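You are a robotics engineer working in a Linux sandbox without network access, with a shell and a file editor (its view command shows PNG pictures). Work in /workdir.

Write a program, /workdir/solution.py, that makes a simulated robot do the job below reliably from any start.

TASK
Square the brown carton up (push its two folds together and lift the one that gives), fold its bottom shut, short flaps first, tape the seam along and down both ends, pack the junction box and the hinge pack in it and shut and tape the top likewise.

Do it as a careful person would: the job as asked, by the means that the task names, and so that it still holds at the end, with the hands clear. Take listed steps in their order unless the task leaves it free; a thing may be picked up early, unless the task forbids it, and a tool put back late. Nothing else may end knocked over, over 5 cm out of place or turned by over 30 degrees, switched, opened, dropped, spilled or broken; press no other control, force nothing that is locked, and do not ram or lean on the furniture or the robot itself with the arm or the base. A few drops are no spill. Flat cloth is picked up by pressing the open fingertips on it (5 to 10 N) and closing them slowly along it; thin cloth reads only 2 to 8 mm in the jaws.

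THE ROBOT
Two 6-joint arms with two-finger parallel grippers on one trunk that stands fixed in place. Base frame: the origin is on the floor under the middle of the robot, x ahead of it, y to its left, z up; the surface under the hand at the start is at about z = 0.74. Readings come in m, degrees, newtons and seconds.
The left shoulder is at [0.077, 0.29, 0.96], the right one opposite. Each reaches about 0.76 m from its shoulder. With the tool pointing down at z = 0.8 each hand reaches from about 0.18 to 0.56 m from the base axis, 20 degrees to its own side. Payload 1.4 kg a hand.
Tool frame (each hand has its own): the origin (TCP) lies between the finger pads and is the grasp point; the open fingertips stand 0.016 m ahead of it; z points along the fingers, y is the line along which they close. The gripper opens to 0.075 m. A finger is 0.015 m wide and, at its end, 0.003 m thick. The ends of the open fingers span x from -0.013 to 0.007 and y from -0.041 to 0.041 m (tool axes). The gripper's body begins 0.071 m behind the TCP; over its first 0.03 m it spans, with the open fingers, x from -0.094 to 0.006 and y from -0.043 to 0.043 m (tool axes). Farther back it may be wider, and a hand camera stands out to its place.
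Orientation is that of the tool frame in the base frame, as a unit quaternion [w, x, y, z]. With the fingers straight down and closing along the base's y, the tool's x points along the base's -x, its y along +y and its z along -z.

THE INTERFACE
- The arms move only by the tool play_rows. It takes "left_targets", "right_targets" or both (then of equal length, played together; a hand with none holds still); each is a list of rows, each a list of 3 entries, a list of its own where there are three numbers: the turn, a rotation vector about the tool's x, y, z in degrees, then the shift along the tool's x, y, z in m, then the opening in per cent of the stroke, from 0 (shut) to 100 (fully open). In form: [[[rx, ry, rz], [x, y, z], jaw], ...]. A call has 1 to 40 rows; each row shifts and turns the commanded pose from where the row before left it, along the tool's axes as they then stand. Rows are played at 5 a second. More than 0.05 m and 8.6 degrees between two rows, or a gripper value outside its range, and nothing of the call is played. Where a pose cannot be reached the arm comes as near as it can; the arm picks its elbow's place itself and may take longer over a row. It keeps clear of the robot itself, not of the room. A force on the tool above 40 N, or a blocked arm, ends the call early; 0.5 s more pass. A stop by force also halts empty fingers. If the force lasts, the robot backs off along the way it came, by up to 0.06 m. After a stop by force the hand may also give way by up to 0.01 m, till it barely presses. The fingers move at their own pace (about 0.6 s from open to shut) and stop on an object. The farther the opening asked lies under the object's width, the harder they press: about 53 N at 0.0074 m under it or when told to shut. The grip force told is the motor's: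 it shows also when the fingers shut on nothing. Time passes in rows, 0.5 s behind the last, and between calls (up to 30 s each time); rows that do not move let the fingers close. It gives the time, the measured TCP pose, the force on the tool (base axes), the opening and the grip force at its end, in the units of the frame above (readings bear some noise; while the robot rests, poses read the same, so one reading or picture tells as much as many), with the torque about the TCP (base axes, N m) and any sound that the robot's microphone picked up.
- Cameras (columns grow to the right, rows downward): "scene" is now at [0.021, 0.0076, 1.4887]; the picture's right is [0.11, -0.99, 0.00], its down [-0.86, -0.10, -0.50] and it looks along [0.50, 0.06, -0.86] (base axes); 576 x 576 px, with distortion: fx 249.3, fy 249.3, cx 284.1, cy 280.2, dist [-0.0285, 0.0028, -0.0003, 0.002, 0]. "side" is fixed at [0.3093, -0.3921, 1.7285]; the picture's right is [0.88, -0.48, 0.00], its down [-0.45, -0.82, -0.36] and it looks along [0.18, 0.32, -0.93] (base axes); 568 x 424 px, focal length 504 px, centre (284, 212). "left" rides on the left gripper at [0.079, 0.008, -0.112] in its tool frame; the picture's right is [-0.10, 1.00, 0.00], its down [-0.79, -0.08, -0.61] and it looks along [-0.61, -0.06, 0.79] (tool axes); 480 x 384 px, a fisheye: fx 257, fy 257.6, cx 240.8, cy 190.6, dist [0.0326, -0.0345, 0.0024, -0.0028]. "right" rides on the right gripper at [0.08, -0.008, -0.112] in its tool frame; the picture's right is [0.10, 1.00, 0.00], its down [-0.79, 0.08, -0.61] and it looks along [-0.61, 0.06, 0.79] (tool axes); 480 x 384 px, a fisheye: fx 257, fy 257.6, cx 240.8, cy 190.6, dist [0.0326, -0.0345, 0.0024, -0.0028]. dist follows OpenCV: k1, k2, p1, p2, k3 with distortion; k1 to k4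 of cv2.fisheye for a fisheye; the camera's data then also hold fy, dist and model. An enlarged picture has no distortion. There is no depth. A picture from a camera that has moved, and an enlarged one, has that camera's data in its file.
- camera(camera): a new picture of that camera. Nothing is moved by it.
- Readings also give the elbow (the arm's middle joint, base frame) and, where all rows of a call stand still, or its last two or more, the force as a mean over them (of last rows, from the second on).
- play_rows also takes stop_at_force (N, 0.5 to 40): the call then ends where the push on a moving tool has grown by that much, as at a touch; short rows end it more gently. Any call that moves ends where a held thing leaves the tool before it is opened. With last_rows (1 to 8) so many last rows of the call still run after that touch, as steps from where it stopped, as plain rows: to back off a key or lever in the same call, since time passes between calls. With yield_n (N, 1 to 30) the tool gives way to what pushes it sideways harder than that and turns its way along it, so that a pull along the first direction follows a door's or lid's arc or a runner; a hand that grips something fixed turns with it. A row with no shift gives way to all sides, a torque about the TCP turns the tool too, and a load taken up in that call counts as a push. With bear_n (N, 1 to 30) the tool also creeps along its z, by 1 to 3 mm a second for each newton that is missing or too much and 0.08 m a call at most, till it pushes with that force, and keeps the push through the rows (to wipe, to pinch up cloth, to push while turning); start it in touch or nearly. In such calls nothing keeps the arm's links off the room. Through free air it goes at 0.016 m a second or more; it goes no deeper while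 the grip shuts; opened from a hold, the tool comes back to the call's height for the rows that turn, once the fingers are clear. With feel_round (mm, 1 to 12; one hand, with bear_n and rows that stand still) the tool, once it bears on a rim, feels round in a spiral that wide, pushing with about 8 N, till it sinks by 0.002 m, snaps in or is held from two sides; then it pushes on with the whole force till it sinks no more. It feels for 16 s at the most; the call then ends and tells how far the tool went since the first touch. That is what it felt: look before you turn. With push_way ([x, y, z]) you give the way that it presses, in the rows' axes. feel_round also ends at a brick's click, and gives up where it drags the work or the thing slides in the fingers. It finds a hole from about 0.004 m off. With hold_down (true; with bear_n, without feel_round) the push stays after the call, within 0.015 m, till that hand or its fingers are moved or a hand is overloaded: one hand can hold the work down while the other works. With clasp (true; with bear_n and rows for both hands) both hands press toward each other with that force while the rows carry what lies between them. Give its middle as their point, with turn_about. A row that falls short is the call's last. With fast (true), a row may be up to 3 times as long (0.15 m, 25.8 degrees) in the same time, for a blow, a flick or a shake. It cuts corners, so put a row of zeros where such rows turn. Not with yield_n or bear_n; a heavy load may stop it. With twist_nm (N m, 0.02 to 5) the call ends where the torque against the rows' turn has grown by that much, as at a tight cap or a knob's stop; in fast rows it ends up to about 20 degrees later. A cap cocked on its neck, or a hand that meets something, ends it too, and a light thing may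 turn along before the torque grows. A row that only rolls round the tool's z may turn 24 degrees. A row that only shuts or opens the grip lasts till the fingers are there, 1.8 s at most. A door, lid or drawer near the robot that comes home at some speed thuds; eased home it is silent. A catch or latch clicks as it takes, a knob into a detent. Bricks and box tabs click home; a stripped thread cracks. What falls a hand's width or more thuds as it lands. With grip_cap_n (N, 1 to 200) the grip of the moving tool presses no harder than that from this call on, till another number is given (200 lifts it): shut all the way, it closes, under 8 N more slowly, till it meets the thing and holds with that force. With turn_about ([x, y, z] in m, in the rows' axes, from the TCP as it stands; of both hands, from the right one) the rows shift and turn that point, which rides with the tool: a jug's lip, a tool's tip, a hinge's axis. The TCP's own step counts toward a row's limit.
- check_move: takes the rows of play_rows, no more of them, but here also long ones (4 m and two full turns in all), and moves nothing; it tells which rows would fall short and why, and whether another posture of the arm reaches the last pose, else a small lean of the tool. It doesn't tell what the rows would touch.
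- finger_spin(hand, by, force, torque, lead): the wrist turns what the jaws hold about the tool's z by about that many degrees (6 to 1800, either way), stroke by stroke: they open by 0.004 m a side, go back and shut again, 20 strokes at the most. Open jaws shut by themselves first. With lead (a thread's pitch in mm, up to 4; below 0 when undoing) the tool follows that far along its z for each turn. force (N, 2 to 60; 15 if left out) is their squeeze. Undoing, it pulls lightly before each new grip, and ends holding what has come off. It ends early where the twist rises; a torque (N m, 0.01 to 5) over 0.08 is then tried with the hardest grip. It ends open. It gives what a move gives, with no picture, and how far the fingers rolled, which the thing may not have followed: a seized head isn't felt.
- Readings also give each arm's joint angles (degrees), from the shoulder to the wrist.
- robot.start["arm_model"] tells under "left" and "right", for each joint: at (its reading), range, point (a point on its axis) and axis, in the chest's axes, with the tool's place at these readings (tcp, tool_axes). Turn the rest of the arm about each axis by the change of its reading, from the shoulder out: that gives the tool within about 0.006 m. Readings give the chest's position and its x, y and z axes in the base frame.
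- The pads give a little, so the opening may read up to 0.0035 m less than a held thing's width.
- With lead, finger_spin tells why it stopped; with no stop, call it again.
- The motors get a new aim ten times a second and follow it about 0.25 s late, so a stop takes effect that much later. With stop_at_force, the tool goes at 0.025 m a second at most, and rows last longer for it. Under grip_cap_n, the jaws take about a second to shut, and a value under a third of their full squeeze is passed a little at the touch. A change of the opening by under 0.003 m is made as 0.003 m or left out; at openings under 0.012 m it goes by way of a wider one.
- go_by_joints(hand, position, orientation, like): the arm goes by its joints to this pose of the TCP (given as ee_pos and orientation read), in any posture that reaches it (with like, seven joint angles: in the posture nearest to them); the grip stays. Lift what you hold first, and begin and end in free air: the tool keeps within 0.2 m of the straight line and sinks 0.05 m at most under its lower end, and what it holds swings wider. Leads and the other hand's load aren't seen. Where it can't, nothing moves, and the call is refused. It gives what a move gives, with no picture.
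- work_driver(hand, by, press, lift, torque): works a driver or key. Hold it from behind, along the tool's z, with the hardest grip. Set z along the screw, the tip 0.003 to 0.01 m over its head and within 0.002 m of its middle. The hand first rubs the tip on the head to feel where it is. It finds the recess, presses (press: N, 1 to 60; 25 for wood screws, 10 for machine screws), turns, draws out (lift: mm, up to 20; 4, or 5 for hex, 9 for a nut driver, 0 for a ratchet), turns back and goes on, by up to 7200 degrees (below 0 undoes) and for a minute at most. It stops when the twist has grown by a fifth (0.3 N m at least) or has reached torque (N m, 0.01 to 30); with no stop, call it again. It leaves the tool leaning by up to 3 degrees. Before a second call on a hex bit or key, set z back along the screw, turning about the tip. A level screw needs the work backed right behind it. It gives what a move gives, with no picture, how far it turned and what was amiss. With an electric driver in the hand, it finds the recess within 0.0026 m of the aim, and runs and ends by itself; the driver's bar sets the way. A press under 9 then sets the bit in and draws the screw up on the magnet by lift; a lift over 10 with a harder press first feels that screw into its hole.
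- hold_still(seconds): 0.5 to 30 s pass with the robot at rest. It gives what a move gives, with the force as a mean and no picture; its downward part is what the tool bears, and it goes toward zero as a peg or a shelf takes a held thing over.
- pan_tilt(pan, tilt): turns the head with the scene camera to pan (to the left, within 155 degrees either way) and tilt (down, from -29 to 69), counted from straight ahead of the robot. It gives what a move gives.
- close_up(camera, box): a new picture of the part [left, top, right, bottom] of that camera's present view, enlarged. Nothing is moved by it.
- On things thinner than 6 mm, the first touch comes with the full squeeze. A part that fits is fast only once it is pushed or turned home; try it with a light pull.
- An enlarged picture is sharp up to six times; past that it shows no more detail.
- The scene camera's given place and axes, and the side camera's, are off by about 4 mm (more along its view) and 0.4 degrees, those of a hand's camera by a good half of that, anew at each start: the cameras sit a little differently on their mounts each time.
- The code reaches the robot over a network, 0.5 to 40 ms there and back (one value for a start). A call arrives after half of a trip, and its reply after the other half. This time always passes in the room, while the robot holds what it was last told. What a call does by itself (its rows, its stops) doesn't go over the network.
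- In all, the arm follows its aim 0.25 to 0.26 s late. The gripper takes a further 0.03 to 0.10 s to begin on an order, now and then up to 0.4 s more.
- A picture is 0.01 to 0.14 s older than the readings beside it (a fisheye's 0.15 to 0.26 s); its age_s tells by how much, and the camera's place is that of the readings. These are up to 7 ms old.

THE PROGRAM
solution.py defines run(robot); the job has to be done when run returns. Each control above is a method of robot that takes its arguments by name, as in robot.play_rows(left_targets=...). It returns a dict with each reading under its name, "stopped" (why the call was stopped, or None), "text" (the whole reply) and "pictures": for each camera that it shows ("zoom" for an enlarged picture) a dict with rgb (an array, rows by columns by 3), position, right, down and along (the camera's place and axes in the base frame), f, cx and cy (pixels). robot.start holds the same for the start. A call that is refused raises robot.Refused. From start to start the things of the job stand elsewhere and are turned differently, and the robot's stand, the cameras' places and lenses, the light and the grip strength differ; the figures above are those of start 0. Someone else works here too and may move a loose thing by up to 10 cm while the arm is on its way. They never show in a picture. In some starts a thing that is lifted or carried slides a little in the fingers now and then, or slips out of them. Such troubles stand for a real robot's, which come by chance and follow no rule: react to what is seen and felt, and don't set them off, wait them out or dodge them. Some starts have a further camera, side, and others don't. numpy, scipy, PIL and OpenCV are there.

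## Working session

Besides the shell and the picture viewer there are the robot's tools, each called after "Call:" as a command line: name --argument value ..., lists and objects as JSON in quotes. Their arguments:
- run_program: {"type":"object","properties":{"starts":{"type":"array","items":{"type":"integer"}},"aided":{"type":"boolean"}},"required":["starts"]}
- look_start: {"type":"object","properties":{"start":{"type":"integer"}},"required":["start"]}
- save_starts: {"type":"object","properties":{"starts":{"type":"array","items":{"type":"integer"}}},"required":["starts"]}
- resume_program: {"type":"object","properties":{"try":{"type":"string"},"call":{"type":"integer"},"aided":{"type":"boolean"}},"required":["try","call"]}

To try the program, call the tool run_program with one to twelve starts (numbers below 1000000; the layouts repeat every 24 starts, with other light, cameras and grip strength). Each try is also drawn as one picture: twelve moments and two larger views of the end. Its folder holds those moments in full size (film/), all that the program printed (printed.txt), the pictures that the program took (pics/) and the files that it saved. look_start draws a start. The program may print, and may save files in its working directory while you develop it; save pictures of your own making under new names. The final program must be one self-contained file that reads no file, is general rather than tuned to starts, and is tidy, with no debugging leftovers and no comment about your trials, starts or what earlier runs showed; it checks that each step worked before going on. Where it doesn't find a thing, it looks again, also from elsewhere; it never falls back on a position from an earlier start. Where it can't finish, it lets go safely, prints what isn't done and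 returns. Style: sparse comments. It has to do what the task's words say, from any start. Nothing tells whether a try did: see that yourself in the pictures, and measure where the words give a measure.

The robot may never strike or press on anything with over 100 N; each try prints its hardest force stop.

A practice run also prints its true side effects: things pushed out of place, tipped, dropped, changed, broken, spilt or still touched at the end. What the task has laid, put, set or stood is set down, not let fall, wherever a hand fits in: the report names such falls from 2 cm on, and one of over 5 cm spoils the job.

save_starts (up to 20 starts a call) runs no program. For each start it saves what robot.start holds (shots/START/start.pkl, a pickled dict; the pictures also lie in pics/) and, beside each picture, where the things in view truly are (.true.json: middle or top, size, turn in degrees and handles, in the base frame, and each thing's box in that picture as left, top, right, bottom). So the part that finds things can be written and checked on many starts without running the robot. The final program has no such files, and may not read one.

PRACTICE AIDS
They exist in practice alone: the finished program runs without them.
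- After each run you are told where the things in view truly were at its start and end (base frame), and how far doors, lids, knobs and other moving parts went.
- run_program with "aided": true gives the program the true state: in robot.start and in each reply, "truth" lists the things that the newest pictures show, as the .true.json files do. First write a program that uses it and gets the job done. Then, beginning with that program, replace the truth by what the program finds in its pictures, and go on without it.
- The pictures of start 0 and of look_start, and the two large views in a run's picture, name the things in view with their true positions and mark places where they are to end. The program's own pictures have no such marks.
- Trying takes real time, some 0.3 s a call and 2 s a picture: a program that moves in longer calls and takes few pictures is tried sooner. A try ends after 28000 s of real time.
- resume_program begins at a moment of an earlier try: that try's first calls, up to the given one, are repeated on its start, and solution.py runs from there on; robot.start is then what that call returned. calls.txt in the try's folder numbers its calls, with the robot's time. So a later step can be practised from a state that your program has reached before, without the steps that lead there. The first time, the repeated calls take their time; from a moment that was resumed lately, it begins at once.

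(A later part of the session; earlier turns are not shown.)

View /workdir/v/a.png

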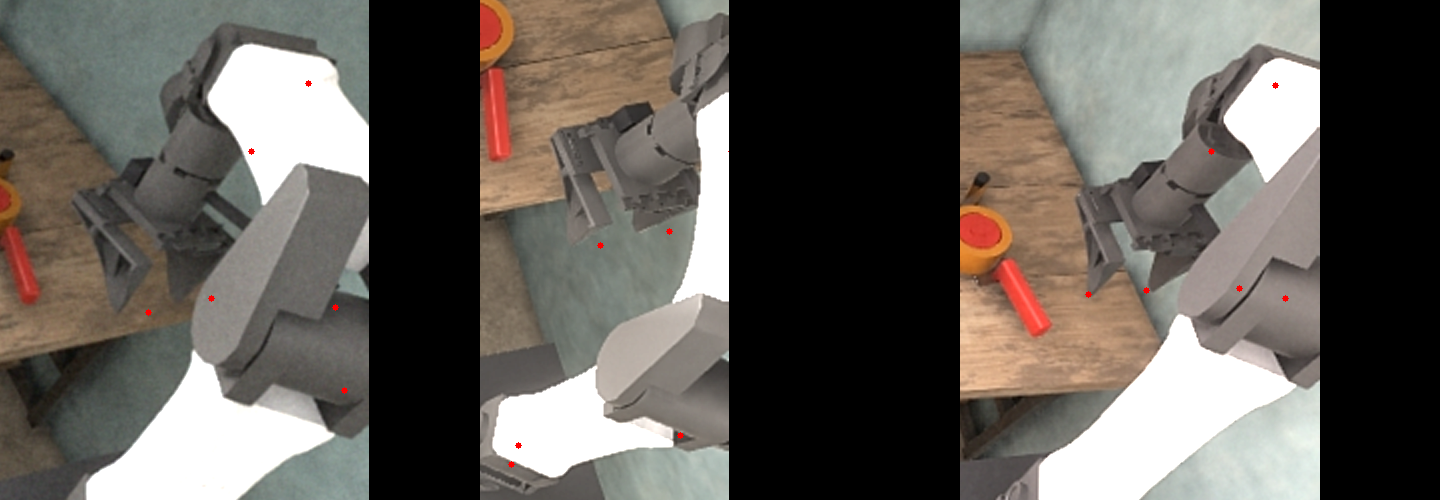

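```bash
cd /workdir && wc -l src/*.py && cat src/kin.py src/eye.py src/box.py
```

```text
  123 src/bot.py
   21 src/box.py
  215 src/dev.py
  113 src/eye.py
   50 src/job.py
  144 src/kin.py
   91 src/plan.py
  456 src/work.py
 1213 total
import numpy as np
import cv2
from scipy.spatial.transform import Rotation
from scipy.optimize import least_squares

X, Y, Z = np.eye(3)
BASE = {"left": np.array([0.06, 0.3, 0.96]), "right": np.array([0.06, -0.3, 0.96])}
UPPER, FORE, FORE_BEND, WRIST = 0.264, np.hypot(0.245, 0.06), np.arctan2(0.06, 0.245), 0.074
REACH = UPPER + FORE - 0.006
TCP = np.array([0.044, 0.0, 0.1663])
LOW = np.radians([-148, -88, -66, -88, -88, -118])
HIGH = np.radians([148, 118, 85, 88, 88, 118])
FLANGE = np.array([[0.0, 0, 1], [0, 1, 0], [-1, 0, 0]])


def vec(*a):
    return np.array(a, float)


def unit(v):
    v = np.asarray(v, float)
    return v / np.linalg.norm(v)


def expm(w):
    return cv2.Rodrigues(np.asarray(w, float))[0]


def logm(R):
    return Rotation.from_matrix(R).as_rotvec()


def rot(axis, deg):
    return expm(unit(axis) * np.radians(deg))


def pose(p=(0, 0, 0), R=None):
    T = np.eye(4)
    T[:3, 3] = p
    if R is not None:
        T[:3, :3] = R
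    return T


def inv(T):
    return pose(-T[:3, :3].T @ T[:3, 3], T[:3, :3].T)


def at(T, p):
    return np.asarray(p, float) @ T[:3, :3].T + T[:3, 3]


def heading(v):
    return np.degrees(np.arctan2(v[1], v[0]))


def shifted(T, d):
    return pose(T[:3, 3] + d, T[:3, :3])


def blend(A, B, t):
    R = A[:3, :3] @ expm(t * logm(A[:3, :3].T @ B[:3, :3]))
    return pose(A[:3, 3] + t * (B[:3, 3] - A[:3, 3]), R)


def frame(z, y):
    z = unit(z)
    x = unit(np.cross(y, z))
    return np.column_stack([x, np.cross(z, x), z])


def wrap(deg, period=360):
    return (deg + period / 2) % period - period / 2


def chain(side, q):
    """Joint origins, joint axes and the tool pose at joint angles q."""
    R = expm(Z * q[0])
    p = BASE[side]
    points, axes = [p], [Z]
    for step, axis, angle in (((0.02, 0, 0), Y, q[1]), ((0, 0, UPPER), Y, q[2]), ((0.245, 0, 0.06), Y, q[3]),
                              ((WRIST, 0, 0), -Z, q[4]), ((0, 0, 0), X, q[5])):
        p = p + R @ step
        points.append(p)
        axes.append(R @ axis)
        R = R @ expm(axis * angle)
    R = R @ FLANGE
    return np.array(points), np.array(axes), pose(p + R @ TCP, R)


def fk(side, q):
    return chain(side, q)[2]


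def ik(side, T):
    """Elbow-up joint angles for tool poses, and their least distance from a limit in degrees."""
    w = T[..., :3, 3] - T[..., :3, :3] @ TCP - BASE[side]
    yaw = np.arctan2(w[..., 1], w[..., 0])
    R, c, s = T[..., :3, :3] @ FLANGE.T, np.cos(yaw)[..., None], np.sin(yaw)[..., None]
    ahead, aside = c * R[..., 0, :] + s * R[..., 1, :], c * R[..., 1, :] - s * R[..., 0, :]
    pitch = (np.arctan2(-R[..., 2, 0], ahead[..., 0]) + np.pi / 2) % (2 * np.pi) - np.pi / 2
    swing = -np.arcsin(np.clip(aside[..., 0], -1, 1))
    roll = np.arctan2(-aside[..., 2], aside[..., 1])
    r = np.hypot(w[..., 0], w[..., 1]) - 0.02 - WRIST * np.cos(pitch)
    h = w[..., 2] + WRIST * np.sin(pitch)
    d = np.hypot(r, h)
    elbow = np.arccos(np.clip((np.minimum(d, REACH) ** 2 - UPPER ** 2 - FORE ** 2) / (2 * UPPER * FORE), -1, 1))
    q2 = np.arctan2(r, h) - np.arctan2(FORE * np.sin(elbow), UPPER + FORE * np.cos(elbow))
    q3 = elbow + FORE_BEND - np.pi / 2
    q = np.stack([yaw, q2, q3, pitch - q2 - q3, swing, roll], -1)
    off_trunk = np.maximum(BASE[side][0] + (r + 0.02) * np.cos(yaw) - 0.2, h - 0.02)
    return q, np.minimum(np.degrees(np.minimum(q - LOW, HIGH - q)).min(-1), np.minimum(REACH - d, off_trunk) * 500)


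STIFF = vec(75, 75, 75, 9, 9, 9)
TIP = vec(0, 0, 0.016)


def tip(p, R, point=TIP):
    return pose(p - R @ point, R)


def levers(side, q, point):
    points, axes, T = chain(side, q)
    return np.cross(axes, at(T, point) - points)


def pressing(side, T, force, point=TIP):
    """The command that makes the soft joints exert `force` at a tool point while the tool stays at T."""
    q = ik(side, T)[0]
    return fk(side, q + levers(side, q, point) @ force / STIFF)


def droop(q):
    return vec(0, 0, 0, 0.018 * np.cos(q[1:4].sum()), 0, 0)


def down(yaw=0, lean=0, toward=None):
    """The tool pointing down, its camera toward the robot at yaw 0, then leaned toward a heading."""
    return rot(rot(Z, yaw if toward is None else toward) @ Y, -lean) @ rot(Z, yaw) @ frame(-Z, Y)


def arc(radius, deg):
    return radius * np.cos(np.radians(deg)), radius * np.sin(np.radians(deg))


def view(cam):
    return pose(cam["position"], frame(cam["along"], cam["down"]))


def placed(cam, T):
    return dict(cam, position=T[:3, 3], right=T[:3, 0], down=T[:3, 1], along=T[:3, 2])


def project(cam, P):
    x, y, z = np.moveaxis(at(inv(view(cam)), P), -1, 0)
    if cam.get("model") == "fisheye":
        r = np.hypot(x, y) + 1e-12
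        t = np.minimum(np.arctan2(r, z), 1.3)
        s = t * np.polyval([*cam["dist"][::-1], 1], t * t) / r
        x, y = x * s, y * s
    else:
        x, y = x / z, y / z
        if "dist" in cam:
            k1, k2, p1, p2, k3 = cam["dist"]
            r = x * x + y * y
            s = np.polyval([k3, k2, k1, 1], r)
            x, y = x * s + 2 * p1 * x * y + p2 * (r + 2 * x * x), y * s + p1 * (r + 2 * y * y) + 2 * p2 * x * y
    return np.stack([cam["cx"] + cam["f"] * x, cam["cy"] + cam.get("fy", cam["f"]) * y], -1) - 0.5


def sample(cam, P, image=None):
    """The picture's colours at a grid of points, and where it shows them."""
    uv = project(cam, P).astype(np.float32)
    image = cam["rgb"] if image is None else image
    h, w = image.shape[:2]
    seen = (uv[..., 0] > 1) & (uv[..., 0] < w - 2) & (uv[..., 1] > 1) & (uv[..., 1] < h - 2)
    if cam.get("model") == "fisheye":
        seen &= np.hypot(uv[..., 0] - cam["cx"], uv[..., 1] - cam["cy"]) < cam["f"]
    return cv2.remap(image, uv[..., 0], uv[..., 1], cv2.INTER_LINEAR, borderMode=cv2.BORDER_REPLICATE), seen


CELL = 0.00125
CORNER = vec(0.1, -0.85)


def grid(z):
    x, y = np.meshgrid(CORNER[0] + CELL * np.arange(680), CORNER[1] + CELL * np.arange(1120), indexing="ij")
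    return np.stack([x, y, np.full_like(x, z)], -1)


def mosaic(cams, z):
    G = grid(z)
    top = np.zeros(G.shape, np.uint8)
    for cam in cams:
        image, seen = sample(cam, G)
        top[seen] = image[seen]
    return top


def grain(rgb):
    g = np.log(rgb.astype(np.float32).sum(-1) + 20)
    return np.clip(cv2.GaussianBlur(g, (0, 0), 1.2) - cv2.GaussianBlur(g, (0, 0), 5), -0.08, 0.08)


def nudged(T, d):
    return pose(T[:3, 3] + d[:3], expm(d[3:6]) @ T[:3, :3])


def locate(cam, top, z, usable, reaches=(44, 8, 3)):
    """Matches a hand picture to the table's grain: the camera as it truly stands, table points and their pixels."""
    G, ref, half = grid(z), grain(top), 16
    for reach in reaches:
        image, seen = sample(cam, G)
        ray = G - cam["position"]
        seen &= np.linalg.norm(ray, axis=-1) < 2.2 * abs(ray[0, 0, 2])
        good = cv2.erode((seen & usable).astype(np.uint8), np.ones((2 * half, 2 * half), np.uint8))
        mine, m = grain(image), half + reach
        a, b = [], []
        for i in range(m, G.shape[0] - m, 14):
            for j in range(m, G.shape[1] - m, 14):
                if not good[i, j]:
                    continue
                score = cv2.matchTemplate(ref[i - m:i + m + 1, j - m:j + m + 1], mine[i - half:i + half + 1, j - half:j + half + 1], cv2.TM_CCOEFF_NORMED)
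                p, q = np.unravel_index(score.argmax(), score.shape)
                if score[p, q] > (0.55 if reach > 10 else 0.75) and 0 < p < 2 * reach and 0 < q < 2 * reach:
                    peak = [(s[2] - s[0]) / (4 * s[1] - 2 * s[0] - 2 * s[2] + 1e-9) for s in (score[p - 1:p + 2, q], score[p, q - 1:q + 2])]
                    a.append(G[i, j])
                    b.append(G[i, j] + CELL * vec(p - reach + peak[0], q - reach + peak[1], 0))
        if len(a) < 15:
            return None
        a, b = np.array(a), np.array(b)
        keep = cv2.findHomography(a[:, :2] * 1000, b[:, :2] * 1000, cv2.RANSAC, 3 if reach > 10 else 1.2)[1].ravel() > 0
        if keep.sum() < 15:
            return None
        points, pixels, V = b[keep], project(cam, a[keep]), view(cam)
        fit = least_squares(lambda d: np.r_[(project(placed(cam, nudged(V, d)), points) - pixels).ravel(), d[:3] * 50, d[3:] * 10], np.zeros(6), loss="soft_l1")
        cam = placed(cam, nudged(V, fit.x))
    return cam, points, pixels


def calibrate(scene, z, shots):
    """Fits the scene camera's place, the table's height, the joints' offsets and the hand cameras' mounts to matched pictures."""
    spread = np.r_[[0.004] * 3, [0.007] * 3, 0.01, ([0.012, 0.012, 0.02, 0.05, 0.04, 0.05] + [0.002] * 3 + [0.004] * 3) * 2,
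                   ([0.001] * 3 + [0.006] * 3) * len(shots)]

    def errors(x):
        out, eye = [x / spread], scene["position"] + x[:3]
        for i, (side, q, mount, cam, points, pixels) in enumerate(shots):
            arm, some = x[7 + 12 * SIDES.index(side):], slice(None, None, len(points) // 30 + 1)
            ray = (points[some] - scene["position"]) @ expm(x[3:6]).T
            T = nudged(fk(side, q + arm[:6] + droop(q)), x[31 + 6 * i:]) @ nudged(mount, arm[6:])
            out.append((project(placed(cam, T), eye + ray * (z + x[6] - eye[2]) / ray[:, 2:]) - pixels[some]).ravel() / 0.35)
        return np.concatenate(out)

    x = least_squares(errors, np.zeros(len(spread)), x_scale=spread, loss="soft_l1", f_scale=3, max_nfev=12).x
    return placed(scene, nudged(view(scene), x)), z + x[6], dict(left=x[7:19], right=x[19:31])


LONG, SHORT, FLAP, BOARD = 0.2, 0.14, 0.0714, 0.0035
CREASES = (0.0456, 0.0418)
HEIGHT = CREASES[0] + BOARD / 2


def boards(angle, flaps):
    """The carton's walls, bottom flaps and top flaps as (pose, half sizes); x runs along a long wall, y from bottom to top."""
    c, s = arc(SHORT, angle)
    a, b = vec(-LONG - c, 0, -SHORT) / 2, vec(LONG - c, 0, -SHORT) / 2
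    ring = [a, b, b + vec(c, 0, s), a + vec(c, 0, s), a]
    walls, lids = [], []
    for i in range(4):
        along = unit(ring[i + 1] - ring[i])
        W = pose((ring[i] + ring[i + 1]) / 2, frame(np.cross(along, Y), Y)) @ pose(-Z * BOARD / 2)
        walls.append((W, vec((LONG, SHORT)[i % 2] / 2, CREASES[i % 2], BOARD / 2)))
    for i, bend in enumerate(flaps):
        (W, half), end = walls[i % 4], 1 if i > 3 else -1
        lids.append((W @ pose(Y * end * half[1], rot(X, end * bend)) @ pose(Y * end * FLAP / 2), vec(half[0] - 0.003, FLAP / 2, BOARD / 2)))
    return walls + lids
```

```bash
cd /workdir && cat src/plan.py src/bot.py src/job.py
```

```text
LIMB = 0.04
ATTITUDES = np.array([down(yaw, lean, toward) for lean in range(0, 95, 10)
                      for toward in np.linspace(-180, 180, 1 + round(30 * np.sin(np.radians(lean))), endpoint=False)
                      for yaw in range(-180, 180, 15)])


def hull(opening):
    """Points on the hand in tool axes, and the room that each should have."""
    points = []
    for s in (-1, 1):
        for d in (0.012, 0.027, 0.042, 0.058, 0.074):
            points += [(x, s * (opening / 2 + 0.003 + 0.31 * d), 0.016 - d) for x in np.linspace(0.006, -0.004 - 1.23 * d, 2 + int(d / 0.018))]
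        points += [(x, s * y, z) for x in (-0.094, -0.06, -0.027, 0.006) for y in (0.015, 0.043) for z in (-0.073, -0.097)]
        points += [(x, s * 0.018, z) for x in (0.035, 0.068, 0.1) for z in (-0.107, -0.137)]
    points += [(x - 0.044, y, z) for x, y in zip(*arc(0.034, np.arange(0, 360, 60))) for z in (-0.13, -0.165, -0.195)]
    points = np.array(points)
    return points, np.minimum(0.22 * np.hypot(points[:, 0], points[:, 2] - 0.016), 0.02)


def carried(T, points):
    return points @ np.swapaxes(T[..., :3, :3], -1, -2) + T[..., None, :3, 3]


def distance(points, solids):
    least = np.full(points.shape[:-1], np.inf)
    for P, half in solids:
        d = abs(at(inv(P), points)) - half
        least = np.minimum(least, np.linalg.norm(np.maximum(d, 0), axis=-1) + np.minimum(d.max(-1), 0))
    return least


def room(T, solids, opening=0.0):
    """The hand's clearance at poses T; 1 is ample, 0 is a touch."""
    points, need = hull(opening)
    return (distance(carried(T, points), solids) / need).min(-1)


def forearm(side, T):
    """The middles of balls of radius LIMB that fill the forearm and the wrist."""
    q = ik(side, T)[0]
    out = np.stack([np.cos(q[..., 0]), np.sin(q[..., 0]), 0 * q[..., 0]], -1)
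    way = lambda pitch: out * np.cos(pitch)[..., None] - Z * np.sin(pitch)[..., None]
    elbow = BASE[side] + 0.02 * out + UPPER * way(q[..., 1] - np.pi / 2)
    fore, pitch = FORE * way(q[..., 1] + q[..., 2] - FORE_BEND), q[..., 1:4].sum(-1)
    wrist = elbow + fore + WRIST * way(pitch)
    return np.stack([elbow + t * fore for t in (0.4, 0.6, 0.8, 1)] + [wrist, wrist + 0.045 * way(pitch - np.pi / 2)], -2)


def ease(side, T, solids, opening=0.0):
    score = ik(side, T)[1] / 18
    fine = score > 0
    score[fine] = np.min([score[fine], room(T[fine], solids, opening), (distance(forearm(side, T[fine]), solids).min(-1) - LIMB) / 0.02], 0)
    return score


def clearance(side, T, solids, opening, cargo):
    points = np.r_[hull(opening)[0], [TIP + Y * opening / 2, TIP - Y * opening / 2], cargo]
    return np.minimum(distance(carried(T, points), solids).min(-1), distance(forearm(side, T), solids).min(-1) - LIMB)


def tips(p, R, point=TIP):
    T = np.tile(np.eye(4), (len(R), 1, 1))
    T[:, :3, :3], T[:, :3, 3] = R, p - R @ point
    return T


def touch(p, normal, R):
    """The pose in which the shut fingertips touch a face at p."""
    return tip(p + normal * (abs(normal @ R) @ (0.006, 0.003, 0)), R)


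def attitude(side, stations, opening=0.0, like=None, among=ATTITUDES):
    """The one attitude of the tool that best serves all (tip place, solids) stations."""
    score = np.full(len(among), 1.0)
    for p, _ in stations:
        score = np.minimum(score, ik(side, tips(p, among))[1] / 18)
    for p, solids in stations:
        fine = score > min(0.3, score.max() - 0.01)
        score[fine] = np.minimum(score[fine], room(tips(p, among[fine]), solids, opening))
        score[~fine] -= 9
    best = np.argmax(score + (0 if like is None else 0.1 * np.einsum("nij,ij->n", among, like)))
    return among[best], score[best]


def body(T, opening=0.0):
    """The hand as solids."""
    parts = (((-0.012, 0, -0.002), (0.018, opening / 2 + 0.008, 0.016)), ((-0.034, 0, -0.038), (0.04, opening / 2 + 0.02, 0.02)),
             ((-0.044, 0, -0.08), (0.05, max(0.043, opening / 2 + 0.026), 0.022)), ((-0.044, 0, -0.15), (0.034, 0.036, 0.05)), ((0.045, 0, -0.122), (0.055, 0.018, 0.016)))
    return [(T @ pose(p), vec(*half)) for p, half in parts]




import re
SIDES = ("left", "right")


def friction(q):
    weight = 0.92 * np.sin(q[1]) + 0.58 * np.cos(q[1] + q[2] - FORE_BEND) + 0.15 * np.cos(q[1:4].sum())
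    return np.radians([0.28, 0.21 + abs(weight), 0.85, 1.0, 0.8, 0.8])


class Halt(Exception):
    pass


class Bot:
    def __init__(self, robot):
        self.robot = robot
        self.last = robot.start
        self.offset = {s: np.zeros(6) for s in SIDES}
        self.cmd = {s: self.hand(s) for s in SIDES}
        self.sent = {s: self.read(s) for s in SIDES}
        self.drag = {s: np.zeros(6) for s in SIDES}
        self.jaw = {s: 100.0 for s in SIDES}
        self.load = {s: (0.0, TIP) for s in SIDES}
        self.cargo = {s: np.zeros((0, 3)) for s in SIDES}

    def read(self, side):
        w, x, y, z = self.last[side + "_orientation"]
        return pose(self.last[side + "_ee_pos"], Rotation.from_quat([x, y, z, w]).as_matrix())

    def hand(self, side):
        q = ik(side, self.read(side))[0]
        return fk(side, q + self.offset[side] + droop(q))

    def opening(self, side):
        return self.last[side + "_opening"]

    def force(self, side):
        return vec(*self.last.get(side + "_mean force", self.last[side + "_force"]))

    def line(self, side, *goals, speed=0.12, spin=35, start=None):
        path, A = [], self.cmd[side] if start is None else start
        for B in goals:
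            n = int(np.ceil(max(np.linalg.norm(B[:3, 3] - A[:3, 3]) / (0.2 * speed),
                                np.degrees(np.linalg.norm(logm(A[:3, :3].T @ B[:3, :3]))) / (0.2 * spin), 1)))
            path += [blend(A, B, (i + 1) / n) for i in range(n)]
            A = B
        return path

    def swing(self, side, B, start=None):
        A = self.cmd[side] if start is None else start
        qa, qb = ik(side, A)[0], ik(side, B)[0]
        for n in range(1, 200):
            path = [A] + [fk(side, qa + (qb - qa) * (i + 1) / n) for i in range(n - 1)] + [B]
            steps = [inv(P) @ Q for P, Q in zip(path, path[1:])]
            if all(np.linalg.norm(D[:3, 3]) < 0.04 and np.linalg.norm(logm(D[:3, :3])) < 0.13 for D in steps):
                break
        return path[1:]

    def play(self, left=None, right=None, jaws=None, rest=0, **options):
        """Follows the paths, leading each joint by its friction. False if the call was cut short."""
        paths = {s: list(p) for s, p in zip(SIDES, (left, right)) if p is not None}
        for s, value in (jaws or {}).items():
            self.jaw[s] = float(value)
            paths.setdefault(s, [self.cmd[s]])
        state = {s: (self.cmd[s], self.sent[s], self.drag[s]) for s in paths}
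        rows = []
        for i in range(max(map(len, paths.values())) + rest):
            new, parts = {}, 1
            for s, (aim, sent, drag) in state.items():
                T = paths[s][min(i, len(paths[s]) - 1)]
                q, margin = ik(s, T)
                if margin < 0 and i == len(paths[s]) - 1:
                    print("!! limit", s, round(margin, 1), np.degrees(q).round(0))
                    if margin < -10: raise Halt("out of reach")
                drag = np.clip(drag + (q - ik(s, aim)[0]) / 0.003, -1, 1)
                sag = levers(s, q, self.load[s][1])[:, 2] * self.load[s][0] / STIFF
                new[s] = T, fk(s, np.clip(q - self.offset[s] - droop(q) + sag + friction(q) * drag, LOW + 0.01, HIGH - 0.01)), drag
                D = inv(sent) @ new[s][1]
                parts = max(parts, int(np.linalg.norm(D[:3, 3]) / 0.049) + 1, int(np.linalg.norm(logm(D[:3, :3])) / 0.148) + 1)
            rows += [{s: (blend(state[s][0], new[s][0], k / parts), blend(state[s][1], new[s][1], k / parts), new[s][2]) for s in paths}
                     for k in range(1, parts + 1)]
            state = new
        for first in range(0, len(rows), 40):
            chunk, args = rows[first:first + 40], {}
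            for s in paths:
                sent = [self.sent[s]] + [row[s][1] for row in chunk]
                steps = [inv(P) @ Q for P, Q in zip(sent, sent[1:])]
                args[s + "_targets"] = [[np.degrees(logm(D[:3, :3])).tolist(), D[:3, 3].tolist(), self.jaw[s]] for D in steps]
            self.last = self.robot.play_rows(**args, **options)
            why = self.last["stopped"] or next((v for k, v in self.last.items() if "out of reach" in k), "")
            row = re.search(r"row (\d+)", why)
            for s in paths:
                self.cmd[s], self.sent[s], self.drag[s] = chunk[int(row.group(1)) - 1 if row else -1][s]
            if "now the measured" in why:
                for s in SIDES:
                    self.cmd[s], self.sent[s] = self.hand(s), self.read(s)
                    self.drag[s] = np.zeros(6)
            self.after()
            if why:
                print("!! stopped", why)
                return False
        return True

    def home(self, side, T):
        x, y, z, w = Rotation.from_matrix(T[:3, :3]).as_quat()
        self.last = self.robot.go_by_joints(hand=side, position=T[:3, 3].tolist(), orientation=[w, x, y, z])
        self.cmd[side], self.sent[side], self.drag[side] = T, T, np.zeros(6)
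        self.after()

    def after(self):
        pass

    def go(self, side, *goals, jaw=None, speed=0.12, spin=35, **options):
        return self.play(**{side: self.line(side, *goals, speed=speed, spin=spin)}, jaws=None if jaw is None else {side: jaw}, **options)

    def grip(self, side, jaw, **options):
        return self.play(jaws={side: jaw}, rest=2, **options)

    def settle(self, rounds=2, **goals):
        for _ in range(rounds):
            self.play(**{s: self.line(s, shifted(self.cmd[s], at(T, TIP) - at(self.hand(s), TIP))) for s, T in goals.items()}, rest=1)


SIGN = {"left": 1, "right": -1}
PARK = {"left": pose((0.2, 0.47, 1.0), down(50, 10)), "right": pose((0.17, -0.5, 1.0), down(-60, 10))}
SURVEY = ((0.36, 0.27, 0.97, 60, 10, -20), (0.44, 0.2, 0.93, 10, 15, -10), (0.42, 0.14, 0.9, -20, 45, -70),
          (0.46, 0.16, 0.92, -30, 45, -25), (0.42, 0.17, 0.97, -95, 20, -40))


class Job:
    def __init__(self, bot):
        self.bot, self.robot = bot, bot.robot
        self.z = 0.74

    def move(self, jaws=None, rest=0, **goals):
        return self.bot.play(**{s: self.bot.swing(s, T) for s, T in goals.items()}, jaws=jaws, rest=rest)

    def zoom(self, point, size):
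        u, v = project(self.scene, point)
        half = size / 2 * self.scene["f"] / ((point - self.scene["position"]) @ self.scene["along"])
        box = np.clip([u - half, v - half, u + half, v + half], 0, self.pixels).round().astype(int).tolist()
        cam = self.robot.close_up(camera="scene", box=box)["pictures"]["zoom"]
        return placed({k: cam[k] for k in ("rgb", "f", "cx", "cy")}, view(self.scene))

    def survey(self):
        bot = self.bot
        self.move(**PARK)
        self.robot.pan_tilt(pan=-12, tilt=58)
        self.scene = dict(self.robot.camera(camera="scene")["pictures"]["scene"].items())
        self.pixels = len(self.scene["rgb"])
        cams = [self.scene] + [self.zoom(vec(0.52, y, self.z), 0.55) for y in (0.15, -0.45, -0.15)]
        top = mosaic(cams, self.z)
        L = at(inv(cartontruth(bot)[0]), grid(self.z))
        usable = (abs(L[..., 0] - 0.07) > 0.19) | (abs(L[..., 1]) > 0.14)
        shots = []
        for x, y, z, yaw, lean, toward in SURVEY:
            self.move(rest=1, **{s: pose((x, k * y - 0.08, z), down(k * yaw, lean, k * toward)) for s, k in SIGN.items()})
            for s in SIDES:
                cam = dict(self.robot.camera(camera=s)["pictures"][s].items())
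                found = locate(cam, top, self.z, usable)
                if found:
                    shots.append((s, ik(s, bot.read(s))[0], inv(bot.read(s)) @ view(cam), cam, *found[1:]))
        self.scene, self.z, arms = calibrate(self.scene, self.z, shots)
        self.top = mosaic([placed(cam, view(self.scene)) for cam in cams], self.z), usable
        self.scene.pop("rgb")
        print("calib", [len(s[4]) for s in shots], "z", self.z, bot.truth["junction box"]["foot_top_z"][0], [np.degrees(a[:6]).round(1) for a in arms.values()])
        for s in SIDES:
            bot.offset[s] = arms[s][:6]
            bot.cmd[s] = bot.hand(s)
        self.mount = {s: nudged(mount, arms[s][6:]) for s, _, mount, *_ in shots}
        self.move(**{s: pose((0.36, k * 0.2 - 0.05, 0.95), down(-k * 20, 20)) for s, k in SIGN.items()})
```

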